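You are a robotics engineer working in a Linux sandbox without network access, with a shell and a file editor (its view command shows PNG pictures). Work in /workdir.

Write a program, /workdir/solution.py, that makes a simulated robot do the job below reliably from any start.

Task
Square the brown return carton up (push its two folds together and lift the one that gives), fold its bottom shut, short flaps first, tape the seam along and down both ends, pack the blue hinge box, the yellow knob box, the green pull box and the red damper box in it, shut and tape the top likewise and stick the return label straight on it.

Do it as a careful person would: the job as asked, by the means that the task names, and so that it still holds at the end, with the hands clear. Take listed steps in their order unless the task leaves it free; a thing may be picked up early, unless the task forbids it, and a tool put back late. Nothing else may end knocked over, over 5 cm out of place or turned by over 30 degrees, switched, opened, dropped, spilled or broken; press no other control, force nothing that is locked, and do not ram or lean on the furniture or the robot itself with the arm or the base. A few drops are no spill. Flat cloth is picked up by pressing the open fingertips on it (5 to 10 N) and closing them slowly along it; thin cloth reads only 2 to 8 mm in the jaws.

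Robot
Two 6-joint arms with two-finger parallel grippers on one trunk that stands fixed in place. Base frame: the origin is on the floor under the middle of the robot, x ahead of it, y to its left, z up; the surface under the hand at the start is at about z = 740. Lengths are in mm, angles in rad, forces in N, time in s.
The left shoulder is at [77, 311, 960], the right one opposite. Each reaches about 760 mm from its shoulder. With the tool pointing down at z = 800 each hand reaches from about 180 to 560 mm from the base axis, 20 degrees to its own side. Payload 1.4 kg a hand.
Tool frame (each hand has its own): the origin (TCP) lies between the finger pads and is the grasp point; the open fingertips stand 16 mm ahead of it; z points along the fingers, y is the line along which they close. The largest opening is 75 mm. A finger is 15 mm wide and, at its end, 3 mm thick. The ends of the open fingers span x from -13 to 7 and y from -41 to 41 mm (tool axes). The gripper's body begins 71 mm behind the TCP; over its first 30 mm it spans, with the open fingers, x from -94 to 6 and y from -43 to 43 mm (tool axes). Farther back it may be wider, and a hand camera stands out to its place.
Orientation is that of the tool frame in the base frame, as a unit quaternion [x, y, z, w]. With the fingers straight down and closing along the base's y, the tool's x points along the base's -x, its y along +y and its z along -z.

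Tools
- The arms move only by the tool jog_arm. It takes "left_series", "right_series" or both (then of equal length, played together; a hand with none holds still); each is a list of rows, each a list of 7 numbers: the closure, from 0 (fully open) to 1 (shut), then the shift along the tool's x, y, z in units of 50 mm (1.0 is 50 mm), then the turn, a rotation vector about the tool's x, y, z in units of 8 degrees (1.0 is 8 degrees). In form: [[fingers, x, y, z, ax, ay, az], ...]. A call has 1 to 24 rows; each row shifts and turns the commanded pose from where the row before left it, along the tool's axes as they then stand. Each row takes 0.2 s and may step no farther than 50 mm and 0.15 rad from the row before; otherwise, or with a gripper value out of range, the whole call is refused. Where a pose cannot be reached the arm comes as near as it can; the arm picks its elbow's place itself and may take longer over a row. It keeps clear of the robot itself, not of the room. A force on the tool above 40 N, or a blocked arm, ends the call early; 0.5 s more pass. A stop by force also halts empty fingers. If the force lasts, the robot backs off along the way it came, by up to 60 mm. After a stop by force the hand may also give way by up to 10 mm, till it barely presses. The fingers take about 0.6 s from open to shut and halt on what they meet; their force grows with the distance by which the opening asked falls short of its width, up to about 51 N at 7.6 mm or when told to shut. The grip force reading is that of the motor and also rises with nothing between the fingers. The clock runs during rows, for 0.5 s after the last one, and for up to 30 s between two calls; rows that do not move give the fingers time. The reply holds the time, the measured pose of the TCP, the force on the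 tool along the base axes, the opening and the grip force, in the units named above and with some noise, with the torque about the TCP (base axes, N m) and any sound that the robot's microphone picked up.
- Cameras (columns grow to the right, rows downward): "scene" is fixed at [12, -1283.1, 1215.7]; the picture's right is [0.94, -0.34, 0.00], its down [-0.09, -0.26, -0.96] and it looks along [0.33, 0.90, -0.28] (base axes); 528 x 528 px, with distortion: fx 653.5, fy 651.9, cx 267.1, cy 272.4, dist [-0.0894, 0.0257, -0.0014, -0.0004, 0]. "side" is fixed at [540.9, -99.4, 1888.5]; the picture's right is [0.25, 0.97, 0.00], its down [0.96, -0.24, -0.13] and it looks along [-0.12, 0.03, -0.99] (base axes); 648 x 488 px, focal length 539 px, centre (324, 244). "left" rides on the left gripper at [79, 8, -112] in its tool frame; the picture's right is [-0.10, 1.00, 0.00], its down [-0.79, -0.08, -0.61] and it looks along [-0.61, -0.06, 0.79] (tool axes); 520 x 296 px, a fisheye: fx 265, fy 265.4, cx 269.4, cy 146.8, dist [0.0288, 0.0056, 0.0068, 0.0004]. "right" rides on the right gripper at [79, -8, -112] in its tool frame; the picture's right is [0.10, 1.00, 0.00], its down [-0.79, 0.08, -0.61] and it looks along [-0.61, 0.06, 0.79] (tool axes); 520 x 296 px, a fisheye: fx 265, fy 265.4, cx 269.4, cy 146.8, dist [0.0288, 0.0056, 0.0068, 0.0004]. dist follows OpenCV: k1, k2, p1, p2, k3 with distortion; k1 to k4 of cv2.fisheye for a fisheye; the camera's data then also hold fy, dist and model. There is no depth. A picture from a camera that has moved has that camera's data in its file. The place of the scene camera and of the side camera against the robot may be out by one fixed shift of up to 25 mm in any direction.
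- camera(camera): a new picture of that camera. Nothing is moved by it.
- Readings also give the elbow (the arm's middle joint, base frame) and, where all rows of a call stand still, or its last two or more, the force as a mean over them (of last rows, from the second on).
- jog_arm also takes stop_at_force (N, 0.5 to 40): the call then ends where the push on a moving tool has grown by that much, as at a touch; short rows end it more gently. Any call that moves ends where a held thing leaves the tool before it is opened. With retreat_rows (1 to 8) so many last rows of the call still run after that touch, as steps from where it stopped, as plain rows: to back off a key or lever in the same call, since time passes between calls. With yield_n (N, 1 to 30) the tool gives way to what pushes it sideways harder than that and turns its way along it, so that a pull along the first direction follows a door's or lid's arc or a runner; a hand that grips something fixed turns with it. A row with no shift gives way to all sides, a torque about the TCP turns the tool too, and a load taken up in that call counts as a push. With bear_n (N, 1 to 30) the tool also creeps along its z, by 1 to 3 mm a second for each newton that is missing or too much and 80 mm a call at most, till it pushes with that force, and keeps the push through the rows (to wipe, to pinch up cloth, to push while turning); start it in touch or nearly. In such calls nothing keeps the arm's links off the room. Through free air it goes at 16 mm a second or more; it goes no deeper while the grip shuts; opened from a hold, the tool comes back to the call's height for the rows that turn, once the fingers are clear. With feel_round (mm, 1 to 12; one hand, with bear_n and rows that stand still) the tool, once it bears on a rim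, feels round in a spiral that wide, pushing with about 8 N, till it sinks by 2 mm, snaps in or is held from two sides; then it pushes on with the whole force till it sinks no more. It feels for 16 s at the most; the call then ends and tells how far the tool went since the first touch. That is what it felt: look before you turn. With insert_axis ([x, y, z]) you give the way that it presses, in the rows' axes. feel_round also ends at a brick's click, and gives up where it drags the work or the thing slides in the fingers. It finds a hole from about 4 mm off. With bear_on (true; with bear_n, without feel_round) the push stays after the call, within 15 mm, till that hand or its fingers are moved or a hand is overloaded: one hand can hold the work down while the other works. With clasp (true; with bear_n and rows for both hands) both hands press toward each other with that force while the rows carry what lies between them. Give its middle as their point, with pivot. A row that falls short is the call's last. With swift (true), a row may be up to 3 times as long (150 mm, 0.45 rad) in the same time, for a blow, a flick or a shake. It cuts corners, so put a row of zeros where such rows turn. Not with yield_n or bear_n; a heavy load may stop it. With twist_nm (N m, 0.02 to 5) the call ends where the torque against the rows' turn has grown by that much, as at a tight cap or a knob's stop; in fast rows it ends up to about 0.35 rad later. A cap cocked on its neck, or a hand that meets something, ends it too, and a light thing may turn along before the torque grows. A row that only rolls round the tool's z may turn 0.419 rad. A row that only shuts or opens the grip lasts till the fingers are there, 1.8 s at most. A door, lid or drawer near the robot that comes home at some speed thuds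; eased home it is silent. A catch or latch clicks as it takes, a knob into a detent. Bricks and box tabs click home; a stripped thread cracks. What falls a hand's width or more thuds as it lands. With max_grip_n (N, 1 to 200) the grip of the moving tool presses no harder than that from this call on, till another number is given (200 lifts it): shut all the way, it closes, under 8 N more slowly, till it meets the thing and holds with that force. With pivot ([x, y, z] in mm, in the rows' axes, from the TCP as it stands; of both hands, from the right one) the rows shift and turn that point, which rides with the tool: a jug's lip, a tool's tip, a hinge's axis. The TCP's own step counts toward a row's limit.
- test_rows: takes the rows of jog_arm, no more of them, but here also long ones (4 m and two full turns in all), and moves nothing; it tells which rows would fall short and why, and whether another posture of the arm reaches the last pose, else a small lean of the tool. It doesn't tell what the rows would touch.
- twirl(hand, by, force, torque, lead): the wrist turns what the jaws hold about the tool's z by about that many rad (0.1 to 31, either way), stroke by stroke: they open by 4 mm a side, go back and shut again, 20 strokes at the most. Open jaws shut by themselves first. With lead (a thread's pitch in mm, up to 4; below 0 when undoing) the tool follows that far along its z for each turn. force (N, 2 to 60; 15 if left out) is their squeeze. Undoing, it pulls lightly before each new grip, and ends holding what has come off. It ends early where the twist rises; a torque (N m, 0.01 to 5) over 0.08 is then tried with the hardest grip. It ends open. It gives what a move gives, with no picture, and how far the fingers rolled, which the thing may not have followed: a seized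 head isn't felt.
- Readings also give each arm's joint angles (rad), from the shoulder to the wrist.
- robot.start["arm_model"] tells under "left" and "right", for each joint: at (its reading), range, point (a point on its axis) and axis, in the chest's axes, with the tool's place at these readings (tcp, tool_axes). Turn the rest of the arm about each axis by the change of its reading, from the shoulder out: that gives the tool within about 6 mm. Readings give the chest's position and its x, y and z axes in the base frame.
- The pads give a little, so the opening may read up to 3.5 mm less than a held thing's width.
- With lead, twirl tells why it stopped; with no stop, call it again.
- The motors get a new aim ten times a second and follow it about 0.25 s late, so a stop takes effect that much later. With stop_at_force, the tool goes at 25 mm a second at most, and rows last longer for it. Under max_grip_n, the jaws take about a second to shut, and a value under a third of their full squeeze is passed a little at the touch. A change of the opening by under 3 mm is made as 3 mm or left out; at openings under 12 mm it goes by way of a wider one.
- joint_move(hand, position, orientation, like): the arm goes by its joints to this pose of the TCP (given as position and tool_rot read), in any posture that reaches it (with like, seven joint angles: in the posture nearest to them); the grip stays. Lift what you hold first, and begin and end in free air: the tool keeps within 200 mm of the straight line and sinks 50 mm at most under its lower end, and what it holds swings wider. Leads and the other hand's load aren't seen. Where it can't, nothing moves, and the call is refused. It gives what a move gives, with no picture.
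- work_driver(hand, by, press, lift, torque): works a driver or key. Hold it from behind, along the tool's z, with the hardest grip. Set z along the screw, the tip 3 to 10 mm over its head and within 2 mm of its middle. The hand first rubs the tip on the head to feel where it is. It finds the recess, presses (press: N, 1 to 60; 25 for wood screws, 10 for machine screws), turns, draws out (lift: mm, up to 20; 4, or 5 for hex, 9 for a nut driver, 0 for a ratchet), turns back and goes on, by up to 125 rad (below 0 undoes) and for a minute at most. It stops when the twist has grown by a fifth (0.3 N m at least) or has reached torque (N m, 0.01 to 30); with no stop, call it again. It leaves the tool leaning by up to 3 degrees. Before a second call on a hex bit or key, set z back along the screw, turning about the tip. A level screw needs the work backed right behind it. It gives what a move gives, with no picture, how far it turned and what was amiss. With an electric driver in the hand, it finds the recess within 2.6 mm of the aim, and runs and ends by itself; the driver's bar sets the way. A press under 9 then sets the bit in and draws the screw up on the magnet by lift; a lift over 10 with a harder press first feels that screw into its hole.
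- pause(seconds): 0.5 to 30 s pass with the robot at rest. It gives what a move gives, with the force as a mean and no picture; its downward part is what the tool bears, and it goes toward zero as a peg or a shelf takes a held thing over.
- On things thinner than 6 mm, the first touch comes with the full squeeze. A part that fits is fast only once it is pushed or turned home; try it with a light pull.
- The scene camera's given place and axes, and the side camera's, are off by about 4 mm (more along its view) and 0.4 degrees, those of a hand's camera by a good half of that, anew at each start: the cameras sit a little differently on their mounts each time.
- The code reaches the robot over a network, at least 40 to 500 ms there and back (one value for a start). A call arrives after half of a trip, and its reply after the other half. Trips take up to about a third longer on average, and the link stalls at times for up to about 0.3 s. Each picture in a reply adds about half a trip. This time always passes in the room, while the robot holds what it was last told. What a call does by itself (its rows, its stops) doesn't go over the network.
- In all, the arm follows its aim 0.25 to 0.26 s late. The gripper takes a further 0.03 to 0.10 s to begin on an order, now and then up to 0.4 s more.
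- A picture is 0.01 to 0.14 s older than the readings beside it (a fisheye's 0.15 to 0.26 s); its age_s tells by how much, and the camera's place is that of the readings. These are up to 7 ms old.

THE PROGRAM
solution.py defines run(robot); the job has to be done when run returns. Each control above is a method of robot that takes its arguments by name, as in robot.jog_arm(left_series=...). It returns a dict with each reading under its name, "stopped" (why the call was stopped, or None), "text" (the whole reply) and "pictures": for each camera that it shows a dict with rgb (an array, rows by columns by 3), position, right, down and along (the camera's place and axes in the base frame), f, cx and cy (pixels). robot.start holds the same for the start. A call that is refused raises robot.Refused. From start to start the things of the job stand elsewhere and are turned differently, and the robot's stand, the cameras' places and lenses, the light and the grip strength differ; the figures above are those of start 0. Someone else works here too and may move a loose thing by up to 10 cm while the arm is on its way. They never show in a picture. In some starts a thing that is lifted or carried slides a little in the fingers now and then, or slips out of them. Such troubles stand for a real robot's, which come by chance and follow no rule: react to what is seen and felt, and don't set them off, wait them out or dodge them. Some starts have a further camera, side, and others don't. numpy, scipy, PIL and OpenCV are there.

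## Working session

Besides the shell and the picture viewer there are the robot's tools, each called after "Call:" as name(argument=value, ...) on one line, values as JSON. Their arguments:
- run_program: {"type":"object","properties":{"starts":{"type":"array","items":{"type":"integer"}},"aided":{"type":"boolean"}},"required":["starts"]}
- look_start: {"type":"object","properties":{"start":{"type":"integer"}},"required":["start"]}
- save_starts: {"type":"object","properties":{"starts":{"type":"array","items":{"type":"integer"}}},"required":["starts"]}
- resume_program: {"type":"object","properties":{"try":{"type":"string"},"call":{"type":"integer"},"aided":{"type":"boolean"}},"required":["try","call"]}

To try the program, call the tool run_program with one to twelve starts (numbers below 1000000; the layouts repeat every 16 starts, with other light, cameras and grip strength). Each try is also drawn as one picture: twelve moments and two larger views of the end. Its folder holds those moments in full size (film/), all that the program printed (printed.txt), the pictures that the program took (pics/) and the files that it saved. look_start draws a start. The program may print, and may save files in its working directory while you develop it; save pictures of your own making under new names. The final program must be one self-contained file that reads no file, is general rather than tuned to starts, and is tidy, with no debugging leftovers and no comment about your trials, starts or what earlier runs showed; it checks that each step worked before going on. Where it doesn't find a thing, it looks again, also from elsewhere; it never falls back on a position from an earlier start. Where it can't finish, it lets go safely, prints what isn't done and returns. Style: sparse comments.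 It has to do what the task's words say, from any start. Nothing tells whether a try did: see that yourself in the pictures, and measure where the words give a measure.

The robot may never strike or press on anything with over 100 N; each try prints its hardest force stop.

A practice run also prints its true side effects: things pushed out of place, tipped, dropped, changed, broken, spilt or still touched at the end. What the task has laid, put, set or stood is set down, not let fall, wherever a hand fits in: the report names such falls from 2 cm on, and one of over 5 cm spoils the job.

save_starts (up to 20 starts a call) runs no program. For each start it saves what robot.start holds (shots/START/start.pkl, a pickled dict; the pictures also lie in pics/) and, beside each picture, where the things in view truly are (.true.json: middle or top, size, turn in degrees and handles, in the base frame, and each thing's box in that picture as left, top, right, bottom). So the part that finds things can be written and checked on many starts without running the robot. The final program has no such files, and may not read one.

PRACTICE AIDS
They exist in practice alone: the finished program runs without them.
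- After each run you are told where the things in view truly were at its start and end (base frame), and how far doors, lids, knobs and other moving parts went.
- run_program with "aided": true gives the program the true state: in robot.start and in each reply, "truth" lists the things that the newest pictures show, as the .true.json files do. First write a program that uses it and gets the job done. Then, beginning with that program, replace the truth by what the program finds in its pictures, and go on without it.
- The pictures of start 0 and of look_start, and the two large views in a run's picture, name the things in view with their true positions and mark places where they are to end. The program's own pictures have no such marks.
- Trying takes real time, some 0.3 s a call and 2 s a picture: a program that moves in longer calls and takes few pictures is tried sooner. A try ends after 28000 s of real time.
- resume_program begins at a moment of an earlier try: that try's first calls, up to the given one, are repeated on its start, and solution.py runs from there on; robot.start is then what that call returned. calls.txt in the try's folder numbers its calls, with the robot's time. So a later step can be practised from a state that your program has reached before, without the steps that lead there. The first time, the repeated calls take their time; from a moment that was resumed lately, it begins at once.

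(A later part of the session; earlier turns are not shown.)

```bash
cd /workdir && cat src/h_job.py
```

```text
# ---------------------------------------------------------------- the job

LOW_TIP, PIN_TIP = vec(0, -39, 16), vec(0, -3, 15)
SLOTS = {'green': (-31, 12, 7), 'blue': (29, 12, 7), 'red': (-31, 12, 37), 'yellow': (29, 12, 45)}
LEG, END = 58, HALF_L + ROLLER_RADIUS
ALOFT = Aim(vec(330, 560, 1150), down(35, 50))
TAPE_SPOTS = [place(433, y, TABLE, yaw) for y, yaw in ((-85, 5), (-75, 6), (-65, 7), (-55, 7.5))]
PACK_SPOT = place(412, 30, TABLE, 7)


class Job(Eyes):
    stance = gun_home = None
    labelled, pin_height = False, 5

    def press(self, arm, aim, force):
        """Comes down on aim and tells the height at which it bears."""
        self.go(arm, aim, aim.push(-force * Z), step=4)
        return arm.pose(aim.at)[2]

    # laying the flat carton ready

    def flat_room(self, poses, *skip, beside=0):
        """The room round the flat carton at each x, y and yaw of its middle, with some more beside its left fold."""
        face = vec(*product(np.linspace(-186 - beside, 186, 13), np.linspace(-127, 127, 8), [6]))
        points = np.array([place(x, y, TABLE, yaw)(face) for x, y, yaw in poses])
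        return np.min([distance(points, block).min(1) for block in self.blocks('carton', *skip)]
                      + [self.inside_table(points.mean(1)) - 80], 0)

    def flat_merit(self, pose, *skip):
        """Above 0 where the carton can be squared; larger is better."""
        x, y, yaw = pose
        middle = place(x, y, TABLE, yaw)
        flat = Place(middle(-75, 0, 0), middle.R)
        merit = min(520 - x, y + 60, 150 - y, 2 * (15 - abs(yaw + 90)), self.flat_room(vec(pose), *skip, beside=50)[0] + 6,
                    self.inside_table(flat(0, -127, 0)) - 20)
        if merit < -15:
            return merit - 100
        return min(merit, self.ease(self.right, [self.lifter(flat, 0, 0).by(30 * flat.R[:, 0])], 0, ['carton', 'table', *skip]) + 5,
                   self.ease(self.left, [self.pin(flat, -142, 0), self.pin(flat, -119, 0, 25)], 1, ['carton', 'table', *skip]))

    def drag(self, start, end):
        """Slides the flat carton with a fingertip of each hand pressed on it."""
        spots = [place(x, y, TABLE + 9, yaw) for x, y, yaw in ramp(start, start, end, step=(8, 8, 3))]

        def touches(arm, x, y, swing, some=slice(None)):
            lean = np.interp(max(norm((spot(x, y, 0) - arm.base)[:2]) for spot in (spots[0], spots[-1])), (420, 660), (0, 45))
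            return [Aim(spot(x, y, 0), down(heading(spot(x, y, 0) - arm.base) + swing * arm.sign, lean), vec(4, 0, 16))
                    for spot in spots[some]]

        def rate(option):
            paths = {arm: touches(arm, sign * option[0], sign * option[1], option[2], slice(None, None, max(len(spots) // 3, 1)))
                     for arm, sign in zip(self.arms, (1, -1))}
            uncrossed = min(a.point[1] - b.point[1] for a, b in zip(*paths.values()))
            return min(uncrossed, *[self.ease(arm, [a], 1, ['carton', 'table'], [b]) for arm in self.arms
                                    for a, b in zip(paths[arm], paths[self.other(arm)])])

        x, y, swing = choose(product((-150, 150, -110, 110, -60, 60), (0, 80, -80, 100), (0, -30)), rate, 25, 5, 'to slide the carton')
        paths = {arm: touches(arm, sign * x, sign * y, swing) for arm, sign in zip(self.arms, (1, -1))}
        self.rest(self.right)
        for arm, path in paths.items():
            self.travel(arm, path[0].by(40 * Z), 1)
        self.move({arm: [path[0].by(4 * Z), path[0].push(-5 * Z)] for arm, path in paths.items()}, step=12)
        self.move({arm: [b.push(2.5 * unit(b.point - a.point) - 5 * Z) for a, b in zip(path, path[1:])] for arm, path in paths.items()})
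        self.note('drag', I(start), I(end), x, y, swing); self.st('dragged', *self.arms)
        self.move({arm: [path[-1].push(-5 * Z), path[-1], path[-1].by(50 * Z)] for arm, path in paths.items()}, step=15)

    def lay_ready(self):
        """Slides the flat carton to where both hands can work on it."""
        for tries in range(8):
            flat = self.find('carton', *self.arms)
            now = vec(*flat(75, 0, 0)[:2], wrap(flat.yaw + 90) - 90)
            if self.flat_merit(now) > -2 * tries:
                return
            goals = sorted(product(range(425, 510, 10), range(-40, 145, 10), range(-99, -80, 3)),
                           key=lambda goal: norm(goal - now) + 4 * abs(goal[2] + 90))
            goal = choose(goals, self.flat_merit, 15, -np.inf, 'to square the carton')
            if self.flat_merit(goal) < 5:
                goal = choose(sorted(goals, key=lambda goal: goal[1]), lambda goal: self.flat_merit(goal, *BOXES), 12, 0,
                              'to square the carton')
                self.make_room(place(*goal[:2], TABLE, goal[2]).block((-250, -145, 0), (200, 145, 1)))
            nodes = np.vstack([now, goal, (now + goal) / 2 + self.random.uniform(-1, 1, (150, 3)) * (90, 120, abs(now - goal)[2] / 2 + 5)])
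            for skip in ((), BOXES):
                need = min(8, *self.flat_room(nodes[:2], *skip)) - 3
                path = shortest(nodes, vec(.1, .1, .35), lambda poses: self.flat_room(poses, *skip) > need)
                if path is not None:
                    break
            else:
                raise Trouble('there is no way to slide the carton')
            self.drag(now, now + (path[1] - now) * min(1, 45 / (abs(path[1] - now)[2] + 1)))
        raise Trouble('the flat carton does not slide into place')

    # squaring

    @staticmethod
    def pin(flat, y, z, lean=0):
        return Aim(flat(0, y, z), flat.R @ turn(Y, -lean) @ down(0, 0, 35), PIN_TIP)

    @staticmethod
    def lifter(flat, angle, off=3, force=2):
        wall = Place(flat(110, -105, 0), flat.R @ turn(Y, -angle))
        return Aim(wall(np.interp(angle, (0, 50), (140, 128)), 0, -off), flat.R @ down(90, 0, 42), LOW_TIP,
                   force * wall.R[:, 2] - max(cos(angle), 0) * flat.R[:, 0])

    def pin_flat(self, flat):
        """Sets the left fingertips on the ledge of the lower bottom flap."""
        left = self.left
        self.travel(left, self.pin(flat, -142, 40), 1)
        self.check_stayed('carton', *self.arms)
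        self.go(left, self.pin(flat, -142, 10), step=15)
        floor = self.press(left, self.pin(flat, -142, 0), 2) - TABLE
        pressed = self.press(left, self.pin(flat, -142, 0), 8)
        z = floor + self.pin_height
        self.go(left, self.pin(flat, -142, 0), self.pin(flat, -142, z + 4), self.pin(flat, -136, z), step=3)
        self.settle(left)
        self.go(left, self.pin(flat, -119, z), step=3)
        self.note('pin free', left.pose(PIN_TIP)[2] - TABLE - floor)
        ledge = self.press(left, self.pin(flat, -119, floor + 3), 8) - pressed
        self.note('ledge', ledge)
        if abs(ledge - 3) > 1.8:
            self.pin_height += 1.2 * np.sign(3 - ledge)
            self.go(left, self.pin(flat, -119, z), self.pin(flat, -142, 70), step=12)
            raise Miss('the ledge was missed')

    def square(self):
        left, right = self.arms
        self.lay_ready()
        flat = self.places['carton']
        under = self.lifter(flat, 0, 0, 0).push(NONE).by(4 * flat.R[:, 1])
        outside = under.by(26 * flat.R[:, 0])
        self.travel(right, outside.by(60 * Z), 0)
        self.pin_flat(flat)
        self.go(right, outside.by(12 * Z), step=20)
        floor = self.press(right, outside, 2) - TABLE
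        self.go(right, outside.by((floor + 5) * Z), outside.by((floor + 1.5) * Z), step=3)
        self.settle(right)
        self.go(right, under.by((floor + 1.5) * Z), step=4)
        self.note('floor', floor); self.st('under', right)
        flat = Place(flat(0, 4, floor), flat.R)
        self.go(right, *[self.lifter(flat, a) for a in range(4, 105, 5)], step=8)
        held = left.aim.about(PIN_TIP + 6 * X)
        leaning = held._replace(R=turn(flat.R[:, 1], -25) @ held.R)
        self.go(left, leaning, swing=4)
        self.go(right, *[self.lifter(flat, a, force=3) for a in range(110, 136, 5)], step=12)
        self.tell()
        self.wait(20)
        self.go(right, *[self.lifter(flat, a, 8, 0) for a in range(135, 60, -10)], self.lifter(flat, 55, 25, 0), step=15)
        loose = leaning.push(NONE)
        self.go(left, loose, loose.by(5 * Z), loose.by(flat.R @ vec(0, -25, 20)), step=12)
        self.carton_lies(place(*flat.p, flat.yaw + 90), LEGS)
        self.find_carton(Stance(LEGS, True))

    # turning the carton over

    def pinch_flap(self, length, spot):
        """Pinches the lying carton's upper flap; gives the arm and its way to tip the carton onto spot."""
        lying = self.carton
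        first, last = lying((length + FLAP) / 2, 0, 0), spot(-HALF_W, 0, 0)

        def lifting(pitch, arm, slant, y):
            part, aside, lift, bend = (np.interp(pitch, (0, 20, 35, 45, 70, 80, 90), column) for column in (
                (0, .18, .4, .55, 1, 1, 1), (0, 0, 0, .1, 1, 1, 1), (0, 0, 20, 35, 35, 12, 0), (15, 8, 5, 5, 5, 0, 0)))
            R = turn(Z, lying.yaw + aside * wrap(spot.yaw - lying.yaw)) @ turn(Y, pitch)
            edge = first + lying.R @ ((last - first) @ lying.R * (part, aside, 0)) + lift * Z
            hinge = Place(edge + R @ vec(-length, y * arm.sign, 155), R @ turn(Y, bend))
            return Aim(hinge(28 - FLAP, 0, 0), hinge.R @ turn(Z, -slant * arm.sign) @ frame(X, arm.sign * Y))

        def way(grip):
            return [lifting(0, *grip).back(70).by(-15 * Z)] + [lifting(pitch, *grip) for pitch in range(0, 91, 5)]

        grip = choose(product(self.arms[::-1], (35, 45, 25, 55), (20, 40)), lambda grip: self.ease(grip[0], way(grip), 1, ['carton']),
                      15, -8, 'to stand the carton up')
        arm, aims = grip[0], way(grip)
        self.rest(self.other(arm))
        self.travel(arm, aims[0], .2)
        self.go(arm, aims[1].by(-12 * Z), aims[1], step=10)
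        self.grip(arm, 1)
        self.st('pinched', arm)
        return arm, aims

    def stand_up(self, length, spot):
        arm, aims = self.pinch_flap(length, spot)
        stances = Stance(length), Stance(length, True)
        try:
            if arm.opening < 1.5:
                raise Miss('the flap was missed')
            arm.laden = True
            self.go(arm, *aims[2:], step=14, swing=5)
            arm.laden = False
            self.grip(arm, .5)
            self.go(arm, arm.tipped(aims[-1].back(72).by(8 * Z), 22), step=14)
            self.carton_stands(spot, length, FLAP)
        except Miss:
            self.note('MISS carton')
            arm.laden = False
            self.grip(arm, .2)
            self.go(arm, arm.aim.back(70), step=14)
            self.carton_lies(place(*(arm.pose(TIP)[:2] + (length / 2, 0)), TABLE, self.carton.yaw), length)
            self.room['carton'].append(self.carton.block((-120, -130, 0), (120, 130, length + FLAP)))
        self.find_carton(*stances)

    def clamp(self, middle, spot, gap, force, load=NONE):
        """Aims for a fingertip of each hand on the carton's two short walls."""
        return {arm: Aim(middle + spot.R[:, 1] * arm.sign * (HALF_L + gap), down(np.clip(spot.yaw, -10, 10), 12, -50 * arm.sign),
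                         vec(6, -3 * arm.sign, 15), load - spot.R[:, 1] * arm.sign * force) for arm in self.arms}

    def carry(self, clamps, step):
        self.move({arm: [clamp[arm] for clamp in clamps] for arm in self.arms}, step=step)

    def close_in(self, middle, spot, force):
        for arm, aim in self.clamp(middle, spot, 35, 0).items():
            self.travel(arm, aim, 1)
        self.carry([self.clamp(middle, spot, 4, 0), self.clamp(middle, spot, 0, force)], 8)

    def tip_over(self):
        """Clamps the carton between two fingertips and lets it swing over its far edge, away from the robot."""
        self.find_carton(Stance(LEGS, *SHUT))
        spot = self.carton
        edge = choose(range(385, 300, -10), lambda x: distance(
            spot([(x - spot.p[0] + BASE + FLAP, y, 0) for y in (-HALF_L, HALF_L)]), self.room['card'][0]).min(),
            15, -np.inf, 'to tip the carton') - spot.p[0]

        def middle(x, tilt):
            return spot(x * X + turn(Y, tilt) @ vec(-HALF_W - 48, 0, 145))

        self.close_in(middle(HALF_W, 0), spot, 7)
        self.st('clamp', *self.arms)
        self.carry([self.clamp(middle(HALF_W, tilt), spot, 0, 7) for tilt in (2, 4, 7, 10, 14, 18, 22)]
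                   + [self.clamp(middle(edge, 22), spot, 0, 7)], 14)
        self.carry([self.clamp(middle(edge, tilt), spot, 0, 7, -.8 * Z) for tilt in range(24, 91, 3)], 12)
        self.carry([self.clamp(middle(edge, 90), spot, gap, 0) for gap in (0, 35)], 12)
        self.carton_lies(Place(spot(edge + (BASE + FLAP) / 2, 0, 0), spot.R), BASE)
        self.find_carton(Stance(BASE, True), Stance(LEGS, *SHUT))

    def shift(self, goal, height):
        """Slides the standing carton between two fingertips."""
        start, z, drag = self.carton, (100 if height == LEGS else 82), (.3 if height == LEGS else 1.3)
        self.close_in(start(0, 0, z), start, 5)
        spots = [place(x, y, TABLE, yaw) for x, y, yaw in ramp(*[(*s.p[:2], s.yaw) for s in (start, goal)], step=(10, 10, 1.5))]
        self.carry([self.clamp(spot(0, 0, z), spot, 0, 5, drag * unit(goal.p - start.p)) for spot in spots], 12)
        self.follow({arm: [aim] * 4 for arm, aim in self.clamp(goal(0, 0, z), goal, 0, 5).items()}, free=True, most=3)
        self.st('shifted', *self.arms)
        self.carry([self.clamp(goal(0, 0, z), goal, gap, 0) for gap in (0, 35)], 12)
        self.carton_stands(goal, height, 2 * self.room['carton'][0][1][2] - height)

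    def stand_at(self, goal, height, slack=1):
        """Sees to it that the carton stands close to goal."""
        for _ in range(4):
            off = np.r_[goal.local(self.carton.p)[:2], self.carton.yaw - goal.yaw]
            self.note('off', off)
            if (np.abs(off) < slack * vec(12, 15, 2.5)).all():
                break
            self.shift(goal, height)
            self.find_carton(Stance(height, False, [self.shorts.mean()], [self.longs.mean()]))

    # flaps

    def fold_short(self, height):
        """Bends the short flaps far enough in for them to stay level; the left one may meet the contents."""
        self.stand_at(self.tape_spot, height, 1.5)
        rim, most = self.rim(height), {self.left: 152 if height == LEGS else 100, self.right: 152}

        def pusher(arm, angle, off=0, force=0):
            hinge = flap(rim, LEFT if arm is self.left else RIGHT, angle)
            lean, early = np.interp(angle, (0, 100, 150), (50, 35, 26)), np.interp(angle, (25, 95), (1, 0))
            R = rim.R @ turn(Y, -30 * early) @ down(-90 * arm.sign, lean) @ turn(Z, -90 * early * arm.sign)
            return Aim(hinge(CARD + off + 2 * cos(angle), 0, 60), R, TIP, -force * hinge.R[:, 0])

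        for arm in self.arms:
            self.travel(arm, pusher(arm, 0, 45), 1)
        self.move({arm: [pusher(arm, 0, 8)] for arm in self.arms}, step=15)
        self.move({arm: [pusher(arm, min(a, most[arm]), 0, np.interp(a, (0, 20, 130, 150), (0, 3, 3, 5)))
                         for a in range(0, 153, 8)] for arm in self.arms}, step=12)
        self.st('short', *self.arms); self.tell()
        self.wait(25)
        self.move({arm: [pusher(arm, min(a, most[arm]), off) for a, off in ((140, 2), (110, 8), (95, 12), (95, 50))]
                   for arm in self.arms}, step=14)
        self.move({arm: [arm.tipped(arm.aim.by(50 * arm.sign * rim.R[:, 1] + 55 * Z), 10)] for arm in self.arms})
        self.tell()
        self.find_carton(Stance(height, shorts=(90, 60, 0)))

    def long_pusher(self, arm, height, angle, y, off=0, force=0):
        hinge = flap(self.rim(height), FAR if arm is self.left else NEAR, angle)
        R = self.carton.R @ turn(Y, -5 if arm is self.left else 0) @ down(-90 * arm.sign, 45)
        return Aim(hinge(CARD + off + 4 * cos(angle), y, 58), R, TIP, -force * hinge.R[:, 0])

    def crease_long(self, height):
        """Folds the near flap and bends the far one in; each hand in turn keeps the carton in place."""
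        left, right = self.arms
        rim = self.rim(height)

        def pinch(angle, moment=0):
            hinge = flap(rim, FAR, angle)
            return Aim(hinge(CARD / 2, 78, 48), hinge.R @ down(-90, 55), torque=-moment * rim.R[:, 1])

        astride = Aim(rim(HALF_W - 12, 66, -1), rim.R @ down(-90, 50), vec(6, 0, 16))
        self.travel(left, left.tipped(astride.by(rim.R @ vec(7, 20, 100)), 12), .5)
        self.travel(right, self.long_pusher(right, height, 0, -45, 45), 1)
        self.go(left, astride.by(rim.R @ vec(7, 12, 40)), astride.by(7 * rim.R[:, 0]).push(-1.5 * Z), step=12)
        left.closure = 1 - 26 / OPENING
        self.move({left: [astride.push(-1.5 * Z)], right: [self.long_pusher(right, height, 0, -45, 2)]}, step=10)
        self.follow({left: [astride] * 4})
        self.st('astride', *self.arms); self.tell()
        angles = range(0, 91, 5)
        force = {a: np.interp(a, (0, 10, 30, 60), (0, 7, 7, 5)) for a in angles}
        self.follow({left: [astride.push(-force[a] * cos(a) * rim.R[:, 0]) for a in angles],
                     right: [self.long_pusher(right, height, a, np.interp(a, (50, 90), (-45, -10)), 0, force[a]) for a in angles]},
                    gain=.5)
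        self.st('near', *self.arms); self.tell()
        self.move({left: [astride], right: [self.long_pusher(right, height, 90, -10, 0, 14)]})
        self.go(left, pinch(0), step=12)
        self.grip(left, 1)
        self.go(left, *[pinch(a, min(.45, a * .04)) for a in range(0, 71, 10)], step=8, swing=4)
        self.tell()
        self.go(left, pinch(55, .25), pinch(36), step=8, swing=4)
        self.grip(left, .7)
        self.st('rolled', left); self.tell()
        self.go(left, pinch(36).back(25).by(rim.R @ vec(0, 10, 45)), step=15)
        left.closure = 1
        self.go(left, left.tipped(self.long_pusher(left, height, 30, 65, 25).by(25 * Z), 18), self.long_pusher(left, height, 30, 45, 15))

    def fold_long(self, height):
        """Presses the long flaps down for long enough that they stay well bent."""
        left, right = self.arms
        self.stand_at(self.tape_spot, height, 1.5)
        if self.longs.min() < 20:
            self.crease_long(height)
        else:
            self.travel(right, self.long_pusher(right, height, 30, -10, 25), 1)
            self.travel(left, self.long_pusher(left, height, 30, 45, 25), 1)
            self.go(right, *[self.long_pusher(right, height, a, -10, 0, max(a - 48, 0) / 3) for a in range(30, 91, 10)], step=8)
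        self.go(left, *[self.long_pusher(left, height, a, 45, 0, np.clip((a - 40) / 4, 0, 9)) for a in range(30, 91, 10)], step=8)
        self.st('far', *self.arms); self.tell()
        self.wait(10)
        self.move({arm: [self.long_pusher(arm, height, a, y, off) for a, off in ((90, 0), (75, 0), (60, 3), (40, 25))]
                   for arm, y in ((left, 45), (right, -10))}, step=12)
        self.move({arm: [arm.tipped(arm.aim.back(50), 12)] for arm in self.arms})
        self.carton_stands(self.carton, height, 55)
        self.tell()
        self.find_carton(Stance(height, False, (90,), (52, 33, 0)))
```

```bash
cd /workdir && cat src/g_eyes.py
```

```text
class Eyes(Rig):
    """Finds the things and keeps track of them."""

    doubted = NONE

    def rest(self, *arms):
        for arm in arms:
            aim = Aim(vec(270, 460 * arm.sign, 980), down(35 * arm.sign, 15))
            if norm(arm.pose.p - aim.point) > 30:
                self.travel(arm, aim)

    def look(self, arm):
        self.wait(.5)
        return View(arm, self.other(arm), self.call('camera', camera=arm.name)['pictures'][arm.name])

    def outlooks(self, arm, target, near, far, closure, steep=0):
        """Some comfortable aims from which the camera sees target, looking down at least so steeply."""
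        aims = (arm.gaze(target, way, down(heading(target - arm.base) + yaw, lean, side))
                for way, yaw, lean, side in self.random.uniform((near, -75, -25, -35), (far, 75, 55, 35), (400, 4)))
        aims = (aim for aim in aims if -aim.R[2] @ unit(aim.at - arm.lens) > sin(steep))
        return list(islice((aim for aim in aims if self.ease(arm, [aim], closure, partner=None) > 20), 12))

    def tour(self, arm, aims, closure):
        views = []
        while aims:
            self.travel(arm, aims.pop(np.argmin([norm(arm.joints(aim) - arm.q) for aim in aims])), closure)
            views.append(self.look(arm))
        return views

    def sweep(self, arm, rounds):
        """Views of the arm's side of the table, from postures that differ as much as they can."""
        aims, postures = [], [arm.q]
        for x, y in [*product((330, 520, 720), (-40, 250, 520))] * rounds:
            options = self.outlooks(arm, vec(x, y * arm.sign, TABLE + 30), 280, 480, 1)
            if options:
                aims.append(max(options, key=lambda aim: norm(arm.joints(aim) - postures, axis=1).min()))
                postures.append(arm.joints(aims[-1]))
        views = self.tour(arm, aims, 1)
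        self.rest(arm)
        return views

    def circle(self, arm, target, count, near=260, far=380, steep=0):
        """Views of target from directions that differ as much as they can."""
        options = self.outlooks(arm, target, near, far, 0, steep)
        ways, picked = np.array([aim.R @ unit(aim.at - arm.lens) for aim in options]), []
        for _ in options[:count]:
            picked.append(cdist(ways, np.vstack([ways[picked], ways.mean(0)])).min(1).argmax())
        return self.tour(arm, [options[i] for i in picked], 0)

    def each(self, arms, gather):
        views = []
        for arm in arms:
            if len(arms) > 1:
                self.rest(self.other(arm))
            views += gather(arm)
        return views

    def inside_table(self, points):
        return -distance(points * (1, 1, 0), self.table.block((-340, -600, -2000), (340, 600, 2000)))

    def blocks(self, *skip):
        return [block for name, blocks in self.room.items() if name not in ('table', 'robot', *skip) for block in blocks]

    def enter(self, name, spot):
        self.places[name] = spot
        if name in BOXES:
            corners = [(-BOXES[name] / 2, BOXES[name] / 2)]
        else:
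            corners = {'carton': [((-112, -128, 0), (262, 128, 12))], 'feeder': [((-60, -84, 0), (60, 58, 77))],
                       'gun': [((-153, -29, -29), (-15, -5, 20)), ((-18, -46, -29), (92, 63, 29)),
                               ((92, -62, -29), (153, 0, 29))]}[name]
        self.room[name] = [spot.block(*pair) for pair in corners]

    def showing(self, views, name, middle):
        """The best views of the thing's middle, with what stands in front of it masked."""
        def shows(view):
            foot = view.eye.p * (1, 1, 0) + middle * Z
            view.hide([b for b in self.blocks(name, 'unseen', 'work') if distance(foot, b) < norm(foot - middle) - 30])
            return view.sees(middle)

        views = sorted(views, key=lambda view: norm(view.eye.p - middle) ** 2 / max((view.eye.p - middle)[2], 1))
        return list(islice(filter(shows, views), 12)) or views

    def refine(self, views, name, starts, rise=1):
        """The thing's place near one of the starts, and how well it fits."""
        look = LOOKS[name]
        middle = vec(*starts[0][:2], TABLE + 20)
        x, quality = fit(self.showing(views, name, middle), lambda x: place(x[0], x[1], TABLE + look.z + x[3], x[2])(look.plates),
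                         [(*start, 0) for start in starts], (15, 15, 10, rise), look.contrast)
        return place(x[0], x[1], TABLE + look.z + x[3] * (rise > 1), x[2]), quality

    def search(self, views, name, rise=1):
        look = LOOKS[name]
        for view in views:
            view.hide(self.blocks(name, 'unseen', 'work') + self.room['robot'][:1])
        chart = mosaic(views, look.level, look.likeness) * (self.inside_table(GRID) > -20)
        found = [(self.refine(views, name, starts[:look.tries], rise), score)
                 for starts, score in islice(spotted(chart, look.stamp, look.yaws), 3)]
        return max(found, key=lambda f: f[0][1] * f[1] ** .5)[0]

    def judge(self, views, name):
        whiten(views)
        old = self.places[name]
        return max(self.search(views, name), self.refine(views, name, [(*old.p[:2], old.yaw)]), key=lambda found: found[1])

    def find(self, name, *arms):
        """Looks at the thing from near by, and from farther round if it does not show."""
        look = LOOKS[name]
        middle = self.places[name]((look.plates.min((0, 1)) + look.plates.max((0, 1))) / 2)
        for gather in (lambda arm: self.circle(arm, middle, 4 // len(arms)), lambda arm: self.circle(arm, middle, 5, 380, 480),
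                       lambda arm: self.sweep(arm, 1)):
            self.views = self.each(arms, gather)
            spot, quality = self.judge(self.views, name)
            self.report(name, self.views, spot, quality)
            if quality > .4:
                self.enter(name, spot)
                return spot
        raise Trouble(f'the {name} is not to be seen')

    def check_stayed(self, name, *arms):
        """Checks in the hands' present pictures that the thing lies where it was found, unless that was found twice."""
        old, views = self.places[name], [self.look(arm) for arm in arms]
        spot, quality = self.refine(views, name, [(*old.p[:2], old.yaw)])
        self.report(name + ' hover', views, spot, quality)
        if quality > .4 and norm(spot.p - old.p) < 10:
            return spot
        if norm(old.p - self.doubted) > 6:
            self.doubted = old.p
            raise Miss(f'the {name} has moved')
        return old

    def handle(self, arm, name, work):
        """Does the work, and begins it anew whenever the thing is missed or slips away."""
        for _ in range(6):
            try:
                return work()
            except Miss as miss:
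                self.note('MISS', miss)
                if name not in self.room:
                    old = self.places[name]
                    self.enter(name, Place(vec(*arm.pose(arm.centre)[:2], old.p[2]), old.R))
                arm.hold()
                self.grip(arm, 0)
                self.go(arm, arm.aim.push(NONE).by(max(TABLE + 110 - arm.aim.point[2], 0) * Z), step=20)
        raise Trouble(f'the {name} cannot be kept in the hand')

    def find_card(self, points):
        """The instruction card is the plane that most of the high points lie in."""
        points = points[(points[:, 2] > TABLE + 85) & (self.inside_table(points) > -60)]
        for width in (60, 25, 12, 8):
            middle = np.median(points, 0)
            normal = np.linalg.eigh(np.cov(points.T))[1][:, 0]
            points = points[np.abs((points - middle) @ normal) < width]
        card = Place(middle, frame(normal * np.sign(normal[0]), Z))
        low, high = np.percentile(card.local(points), (.5, 99.5), axis=0)
        self.room['card'] = [card.block((low[0] - 130, low[1] - 40, -3), (high[0] + 25, high[1] + 40, 150))]

    def survey(self):
        """Calibrates the arms and finds everything on the table."""
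        floor = place(0, 0, TABLE)
        self.room['unseen'] = [floor.block((160, -900, 0), (1200, 900, 110)), floor.block((560, -900, 0), (1200, 900, 320))]
        self.rest(self.right, self.left)
        views = self.sweep(self.left, 2) + self.sweep(self.right, 2)
        self.take_stock(views)
        self.dump("survey", views)

    def take_stock(self, views):
        points = calibrate(self.arms, views)
        whiten(views)
        wood = mosaic(views, 0, like(NONE, (30, 150, 150)))
        x, y, yaw = next(spotted(wood, plate((-340, -600, 0), 680 * X, 1200 * Y)[None], range(-15, 16)))[0][0]
        self.table, self.places, self.qualities = place(x, y, 0, yaw), {}, []
        low = np.mean([TABLE + LOOKS[name].z - self.search(views, name, 6)[0].p[2] for name in ('gun', 'carton')])
        self.level(views, place(0, 0, low))
        self.find_card(points + low * Z)
        for name in LOOKS:
            spot, quality = self.search(views, name, 3)
            self.qualities.append(quality)
            self.enter(name, spot)
        feet = np.array([spot.p - LOOKS[name].z * Z for name, spot in self.places.items()])
        middle = feet.mean(0)
        slope = np.linalg.lstsq(np.vstack([(feet - middle)[:, :2], 100 * np.eye(2)]), np.r_[(feet - middle)[:, 2], 0, 0], rcond=None)[0]
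        R = spin(vec(-slope[1], slope[0], 0))
        self.level(views, Place(vec(*middle[:2], TABLE) - R @ middle, R))
        for name, spot in self.places.items():
            self.enter(name, self.refine(views, name, [(*spot.p[:2], spot.yaw)])[0])
        del self.room['unseen']

    def level(self, views, change):
        for view in views:
            view.eye = Place(change(view.eye.p), change.R @ view.eye.R)
        for arm in self.arms:
            arm.tune(np.r_[arm.faults[:16], rotvec(change.R @ arm.seat.R)[:2], change(arm.seat.p) - arm.base])
            arm.aim, arm.aim_q = Aim(*arm.pose), arm.q

    def carton_lies(self, lying, length):
        self.carton = lying
        half = (length + FLAP) / 2
        self.room['carton'] = [lying.block((-half, -HALF_L, 0), (half, HALF_L, 2 * HALF_W))]

    def carton_stands(self, spot, height, flaps):
        self.carton = spot
        self.room['carton'] = [spot.block((-HALF_W, -HALF_L, 0), (HALF_W, HALF_L, height + flaps))]

    def fit_shell(self, views, stance):
        """The squared carton's x, y, yaw, shear and flap angles, and how well they fit."""
        old, (height, lying, shorts, longs) = self.carton, stance
        views = self.showing(views, 'carton', old(0, 0, 80 if lying else height - 40))

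        def best(starts):
            return fit(views, lambda x: shell(x, height, lying), starts, (30, 30, 9, 4, 8, 8, 8, 8), ON_WOOD, creases=.6)

        for yaws in ((0,), (0, -18, 18, -36, 36)):
            x = best([(*old(x, y, 0)[:2], old.yaw + yaw, 0, *(longs[0], shorts[0]) * 2)
                      for x, y, yaw in product(range(-100, 101, 50), range(-100, 101, 50), yaws)])[0]
            x, quality = best([(*x[:4], *angles) for angles in product(longs, shorts, repeat=2)])
            if quality > .58:
                break
        return x, quality

    def find_carton(self, *stances):
        """Looks at the squared carton from both sides and takes the stance that fits best."""
        middle = self.carton(0, 0, 80 if stances[0].lying else stances[0].height - 40)
        for count, near, steep, enough in ((3, 370, 40, .52), (4, 400, 30, .48), (5, 320, 20, .44)):
            self.views = self.each(self.arms, lambda arm: self.circle(arm, middle, count, near, near + 110, steep))
            x, quality, stance = max(((*self.fit_shell(self.views, s), s) for s in stances), key=lambda found: found[1])
            self.report_shell(self.views, x, quality, *stance)
            if quality > enough:
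                break
        else:
            raise Trouble('the carton is not to be seen')
        self.stance, self.shear, self.longs, self.shorts = stance, x[3], x[4::2], x[5::2]
        if stance.lying:
            self.carton_lies(place(x[0], x[1], TABLE, x[2]), stance.height)
        else:
            self.carton_stands(place(x[0], x[1], TABLE, x[2]), stance.height, FLAP * cos(x[4:].min()) + 4)

    def rim(self, height):
        return Place(self.carton(0, 0, height), self.carton.R)

    def tape_shown(self, height):
        """The share of the seam and of either end on which the last views show tape."""
        top, shares = self.rim(height + CARD), []
        for normal, start, end in ((Z, -105 * Y, 105 * Y), *[(s * Y, vec(0, s * HALF_L, -10), vec(0, s * HALF_L, -36)) for s in (-1, 1)]):
            points = top(np.linspace(start, end, 20)[:, None] + np.outer((-58, -8, 8, 58), X))
            shown, covered = np.zeros((2, len(points)), bool)
            for view in self.views:
                tone, seen = view.sample(view.tone, view.project(points))
                orange, seen = tone @ (0, 1, 1), seen.all(1) & (unit(view.eye.p - points[:, 0]) @ top.R @ normal > .25)
                shown |= seen
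                covered |= seen & (orange[:, 1:3].min(1) - orange[:, ::3].mean(1) > .14)
            shares.append((covered | ~shown).mean())
        self.note('tape', I(100 * vec(*shares)))
        return min(shares)

    def find_label(self, views, spot, droop=0):
        """The label's middle and heading near spot, or None."""
        def shape(x):
            return Place(vec(x[0], x[1], x[3]), turn(Z, x[2]) @ turn(X, -x[4]) @ turn(Y, x[5]))(LABEL_WHITE)

        for view in views:
            view.hide([])
        x, quality = fit(views, shape, [(*spot.p[:2], spot.yaw, spot.p[2], droop, 0)],
                         (20, 20, 9, *((6, 6, 3) if droop else (1.5, .5, .5))), vec(2, -1, -2))
        self.report_label(views, x, quality)
        return place(x[0], x[1], x[3], x[2]) if quality > .4 else None
```

```bash
cd /workdir && cat src/d_sight.py
```

```text
# ---------------------------------------------------------------- the hand cameras

TONES = vec([1 / 3, 1, 0], [1 / 3, -1, 1], [1 / 3, 0, -1])


class View:
    """A hand camera's picture; the arm's calibration tells where it was taken from."""

    def __init__(self, arm, other, picture):
        self.arm, self.rgb, self.cast = arm, picture['rgb'], NONE
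        self.focal, self.centre = vec(picture['f'], picture['fy']), vec(picture['cx'], picture['cy'])
        angles = np.linspace(0, 1.4, 300)
        self.fisheye = angles, angles * (1 + angles[:, None] ** vec(2, 4, 6, 8) @ picture['dist'])
        axes = Rotation.from_matrix(np.c_[picture['right'], picture['down'], picture['along']]).as_matrix()
        self.mount = Place(arm.told.local(picture['position']), arm.told.R.T @ axes)
        chain, tool = arm.chain(arm.q), arm.pose
        self.q, self.slack = arm.q - arm.offset, (tool.p - chain.p, chain.R.T @ tool.R)
        self.locate()
        self.free = self.past_arms = np.ones(self.rgb.shape[:2], np.uint8)
        for body in (arm, other):
            for ball, radius in zip(*body.body(body.q, 1 - body.opening / OPENING)):
                way = norm(ball - self.eye.p)
                if way > radius + 8 and self.eye.local(ball)[2] > .2 * way:
                    cv2.circle(self.free, self.project(ball).astype(int).tolist(),
                               int(1.1 * self.focal[0] * np.arcsin(radius / way)), 0, -1)

    def locate(self):
        p, R = self.arm.chain(self.q + self.arm.offset)[:2]
        tool = Place(p + self.slack[0], R @ self.slack[1])
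        self.eye = Place(tool(self.mount.p + self.arm.mount[:3]), tool.R @ spin(self.arm.mount[3:]) @ self.mount.R)

    def hide(self, blocks):
        self.free = self.past_arms.copy()
        for middle, half in blocks:
            points = middle(RIMS @ solid(-half, half)).reshape(-1, 3)
            points = points[unit(self.eye.local(points))[:, 2] > .2]
            if len(points):
                cv2.fillConvexPoly(self.free, cv2.convexHull(self.project(points).astype(np.int32)), 0)

    @cached_property
    def tone(self):
        """Logarithms of brightness, red over green and green over blue."""
        return (np.log(cv2.GaussianBlur(self.rgb + np.float32(12), (0, 0), .6)) @ TONES).astype(np.float32)

    def sample(self, image, pixels):
        """The image's values at the pixels, and whether these are in plain view."""
        pixels = pixels.astype(np.float32)
        return cv2.remap(image, pixels, None, cv2.INTER_LINEAR), cv2.remap(self.free, pixels, None, cv2.INTER_NEAREST) > 0

    def sees(self, point):
        return self.sample(self.free, self.project(point)[None, None])[1].item()

    def bent(self):
        angles, radii = self.fisheye
        return angles, radii * (1 + self.arm.optics[0] + self.arm.optics[1] * angles ** 2)

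    def project(self, points):
        d = self.eye.local(points)
        radius = np.interp(np.arctan2(norm(d[..., :2], axis=-1), d[..., 2]), *self.bent())
        return unit(d[..., :2]) * radius[..., None] * self.focal + self.centre + self.arm.optics[2:]

    def rays(self, pixels):
        u = (pixels - self.centre - self.arm.optics[2:]) / self.focal
        angle = np.interp(norm(u, axis=-1), *self.bent()[::-1])[..., None]
        return np.concatenate([unit(u) * np.sin(angle), np.cos(angle)], -1) @ self.eye.R.T


def match(views):
    """Features of all views in one list, and pairs of them that look alike."""
    sift, pixels, looks, pairs = cv2.SIFT_create(900, contrastThreshold=.02, enable_precise_upscale=True), [], [], []
    for view in views:
        keys, d = sift.detectAndCompute(cv2.cvtColor(view.rgb, cv2.COLOR_RGB2GRAY), view.free)
        pixels.append(np.reshape([key.pt for key in keys], (-1, 2)))
        looks.append(np.sqrt(d / d.sum(1, keepdims=True)) if len(keys) > 8 else None)
    first = np.cumsum([0] + [len(p) for p in pixels])
    for i, j in combinations([i for i, d in enumerate(looks) if d is not None], 2):
        unlike = 1 - looks[i] @ looks[j].T
        best, rows = np.argpartition(unlike, 1, axis=1)[:, :2], np.arange(len(unlike))
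        good = (unlike[rows, best[:, 0]] < .6 * unlike[rows, best[:, 1]]) & (unlike.argmin(0)[best[:, 0]] == rows)
        if good.sum() >= 8:
            pairs += list(np.c_[first[i] + rows[good], first[j] + best[good, 0]])
    return pixels, np.reshape(pairs, (-1, 2))


FAULTS = np.r_[rad([.7, .35, .3, 3, 2, 2.2]), [2.2] * 3, [.004] * 3, .005, .005, 2, 2, .0035, .0035, 10, 6, 6]
JITTER = rad(vec(.12, .05, .05, .06, .08, .05))


def calibrate(arms, views):
    """Finds the faults of joints, cameras and shoulders for which the views agree; gives the points they agree on."""
    pixels, pairs = match(views)
    owner, size = np.repeat(np.arange(len(views)), [len(p) for p in pixels]), len(FAULTS)
    share = np.c_[np.kron([[view.arm is arm for arm in arms] for view in views], np.diag(FAULTS)),
                  np.kron(np.eye(len(views)), np.eye(size, 6) * JITTER)]
    columns = (owner[pairs][..., None] * size + np.arange(size)).ravel()

    def lines(faults):
        found = []
        for view, own, spots in zip(views, faults.reshape(-1, size), pixels):
            view.arm.tune(own)
            view.locate()
            found.append(np.stack(np.broadcast_arrays(view.eye.p, view.rays(spots))))
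        return np.hstack(found)[:, pairs.T].swapaxes(0, 1)

    def error(a, b):
        across = np.cross(a[0] - b[0], a[1])
        return 265 * (across * b[1]).sum(1) / np.hypot(norm(across, axis=1), norm(np.cross(a[0] - b[0], b[1]), axis=1))

    x = np.zeros(share.shape[1])
    for scale in (25, 15, 8, 4, 2, 1, .7, .7):
        a, b = lines(share @ x)
        e = error(a, b)
        moved = [lines(share @ x + np.tile(d, len(views))) for d in np.diag(FAULTS) / 1000]
        slope = (np.array([(error(c, b), error(a, d)) for c, d in moved]).T - e[:, None, None]) * 1000 / FAULTS
        slope = csr_matrix((slope.ravel(), columns, np.arange(len(e) + 1) * 2 * size), (len(e), len(share)))
        for _ in range(4):
            weighed = slope.T.multiply(1 / ((1 + (e / scale) ** 2) * .7 * scale) ** 2).tocsr()
            step = np.linalg.solve(share.T @ (weighed @ slope) @ share + np.eye(len(x)), share.T @ (weighed @ e) + x)
            x, e = x - step, e - slope @ (share @ step)
    a, b = lines(share @ x)
    for arm, own in zip(arms, x[:2 * size].reshape(2, -1)):
        arm.tune(own * FAULTS)
    normal = np.cross(a[1], b[1])
    way = (np.cross(b[0] - a[0], b[1]) * normal).sum(1) / ((normal ** 2).sum(1) + 1e-9)
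    return (a[0] + way[:, None] * a[1])[(np.abs(error(a, b)) < .7) & (norm(normal, axis=1) > .25)]


# Shapes are stacks of plates, each given by a corner and its two neighbours.

STEPS = (np.arange(6) + .5) / 6
CORNERS = vec([1, 0, 0], [0, 1, 0], [-1, 1, 1], [0, 0, 1])
SIDES = np.roll(CORNERS, -1, 0) - CORNERS
RIMS = (CORNERS[:, None] + STEPS[:, None] * SIDES[:, None]).reshape(-1, 3)


def plate(corner, u, v):
    return vec(*corner) + vec(NONE, u, v)


def solid(low, high):
    size = np.diag(np.subtract(high, low))
    return np.array([plate(corner, way * size[i - 1], way * size[i - 2]) for corner, way in ((low, 1), (high, -1))
                     for i in range(3)])


def depth(eye, rays, plates):
    """How far each ray runs until it meets a plate."""
    u, v = plates[:, 1] - plates[:, 0], plates[:, 2] - plates[:, 0]
    into = np.linalg.inv(np.stack([u, v, np.cross(u, v)], 1))
    start, way = (eye - plates[:, 0])[:, None] @ into, rays @ into
    run = -start[..., 2] / (way[..., 2] + 1e-18)
    inside = (np.abs(start + run[..., None] * way - .5)[..., :2].max(-1) <= .5) & (run > 0)
    return np.where(inside, run, np.inf).min(0)


class Edges:
    """The contrast that the views show across the outline of shape(x), by the offset from it in pixels."""

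    def __init__(self, views, shape, x, contrast, offsets, creases=0):
        plates = shape(x)
        points = (RIMS @ np.array([plates] + [shape(x + .1 * d) for d in np.eye(len(x))])).reshape(len(x) + 1, -1, 3)
        along = np.repeat(SIDES @ plates, len(STEPS), 1).reshape(-1, 3)
        found = [(0 * offsets[None], 0 * x[None], vec(.3), [True])]
        for view in views:
            eye, pixels = view.eye.p, view.project(points)
            normal = unit(view.project(points[0] + .01 * along) - pixels[0])[:, ::-1] * (1, -1)
            before, after = (depth(eye, view.rays(pixels[0] + side * normal), plates) for side in (-1, 1))
            sign, way = np.isfinite(before) * 1. - np.isfinite(after), norm(points[0] - eye, axis=1)
            inner = (sign == 0) & (np.minimum(before, after) > way - 8) & (creases > 0)
            use = ((sign != 0) | inner) & view.sample(view.free, pixels[:1])[1][0]
            if not use.any():
                continue
            (a, a_seen), (b, b_seen) = (view.sample(view.tone, pixels[0, use, None] + (offsets[:, None] + side)
                                                    * normal[use, None]) for side in (-1, 1))
            outline = np.tanh(np.maximum(sign[use, None] * ((a - b) @ contrast), 0))
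            crease = creases * np.tanh(5 * np.abs(a - b)[..., 0])
            found.append((np.where(inner[use, None], crease, outline) * a_seen * b_seen,
                          (10 * (pixels[1:] - pixels[0]) * normal).sum(-1).T[use],
                          np.minimum(norm(along[use], axis=1) / way[use], .25), sign[use] != 0))
        self.offsets = offsets
        self.strength, self.slope, self.weight, self.outer = map(np.concatenate, zip(*found))

    def scores(self, changes, blur):
        smooth = cv2.blur(self.strength, (blur, 1))
        at = np.interp(changes @ self.slope.T, self.offsets, np.arange(len(self.offsets))).round().astype(int)
        return smooth[np.arange(len(smooth)), at] @ self.weight / self.weight.sum()

    def draw(self, change, stray, spread, widths):
        """Draws the change on to the nearest edges, in ever narrower windows."""
        for width in widths:
            off = self.offsets - (self.slope @ change)[:, None]
            pull = self.strength ** 2 * np.exp(-.5 * (off / width) ** 2)
            weighed = self.slope.T * (8 * self.weight * pull.max(1) / width)
            change = change + np.linalg.solve(weighed @ self.slope + np.diag(spread ** -2.), weighed @ (
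                (pull * off).sum(1) / (pull.sum(1) + 1e-9)) - (stray + change) / spread ** 2)
        return change


def fit(views, shape, starts, spread, contrast, **options):
    """The x near one of the starts that lays shape(x) on the views' edges, and the share of its outline that shows."""
    spread = vec(*spread)
    grid = vec(*product(*[np.linspace(-s, s, n) for s, n in zip(spread, (13, 13, 9))]))
    grid = np.pad(grid, ((0, 0), (0, len(spread) - 3)))

    def rough(start):
        scores = Edges(views, shape, start, contrast, np.arange(-50., 51), **options).scores(grid, 5)
        return scores.max(), start + grid[scores.argmax()]

    def fine(x):
        mean = x
        for widths in ((5, 5, 4, 4, 3, 3), (3, 2.5, 2, 2, 2, 2), (2, 1.5, 1.5, 1.5, 1.5, 1.5)):
            edges = Edges(views, shape, x, contrast, np.arange(-12, 12.1, .5), **options)
            x = x + edges.draw(0 * x, x - mean, spread, widths)
        edges = Edges(views, shape, x, contrast, vec(-1, 0, 1), **options)
        return np.average(edges.strength.max(1), weights=edges.weight * edges.outer), x

    best = sorted((rough(vec(*start)) for start in starts), key=lambda found: -found[0])[:3]
    return max((fine(x) for _, x in best), key=lambda found: found[0])[::-1]


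GRID = np.stack(np.mgrid[60:1100:4, -860:860:4, :1], -1)[:, :, 0].astype(float)


def mosaic(views, z, likeness):
    """A map of likeness(tone) at height z over the table."""
    points, total, weights = GRID + (TABLE + z) * Z, 0, 1e-3
    for view in views:
        values, seen = view.sample(likeness(view.tone - view.cast).astype(np.float32), view.project(points))
        way = view.eye.p - points
        weight = seen * (way[..., 2] * 400 / (way ** 2).sum(-1)) ** 3
        total, weights = total + weight * values, weights + weight
    return (total / weights).astype(np.float32)


def whiten(views):
    """Gives each view the tone that the bare table has in it."""
    points = GRID[60:190:3, 100:340:3] + TABLE * Z
    tones = np.ma.masked_invalid([np.where(seen[..., None], tone, np.nan)
                                  for tone, seen in (view.sample(view.tone, view.project(points)) for view in views)])
    tones, casts = tones.reshape(len(views), -1, 3), np.zeros((len(views), 1, 3))
    for _ in range(3):
        common = np.ma.median(tones - casts, 0)
        bare = (common[:, 0] > np.ma.median(common[:, 0])).filled(False)
        casts = np.ma.median((tones - common)[:, bare], 1, keepdims=True).filled(0)
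    for view, cast in zip(views, casts[:, 0] + np.ma.median(common[bare], 0).filled(0)):
        view.cast = cast


def spotted(chart, plates, yaws):
    """The likeliest places of the shape on a map: for each, x, y and yaw at all yaws, the best first, and a score."""
    size, scores = int(norm(plates[..., :2], axis=-1).max() / 3) + 14, []
    for yaw in yaws:
        stamp = np.zeros((2 * size + 1,) * 2, np.float32)
        for corners in CORNERS @ place(0, 0, 0, yaw)(plates):
            cv2.fillConvexPoly(stamp, (corners[:, 1::-1] / 4 + size).round().astype(np.int32), 1)
        scores.append(cv2.filter2D(chart, -1, stamp - cv2.GaussianBlur(stamp, (0, 0), 4), borderType=cv2.BORDER_CONSTANT))
    scores, points = np.reshape(scores, (len(yaws), -1)), GRID.reshape(-1, 3)[:, :2]
    while True:
        near = norm(points - points[scores.max(0).argmax()], axis=1) < 60
        starts = np.c_[points[near][scores[:, near].argmax(1)], yaws]
        yield starts[np.argsort(-scores[:, near].max(1))], max(scores.max(), 1e-6)
        scores[:, near] = -np.inf
```

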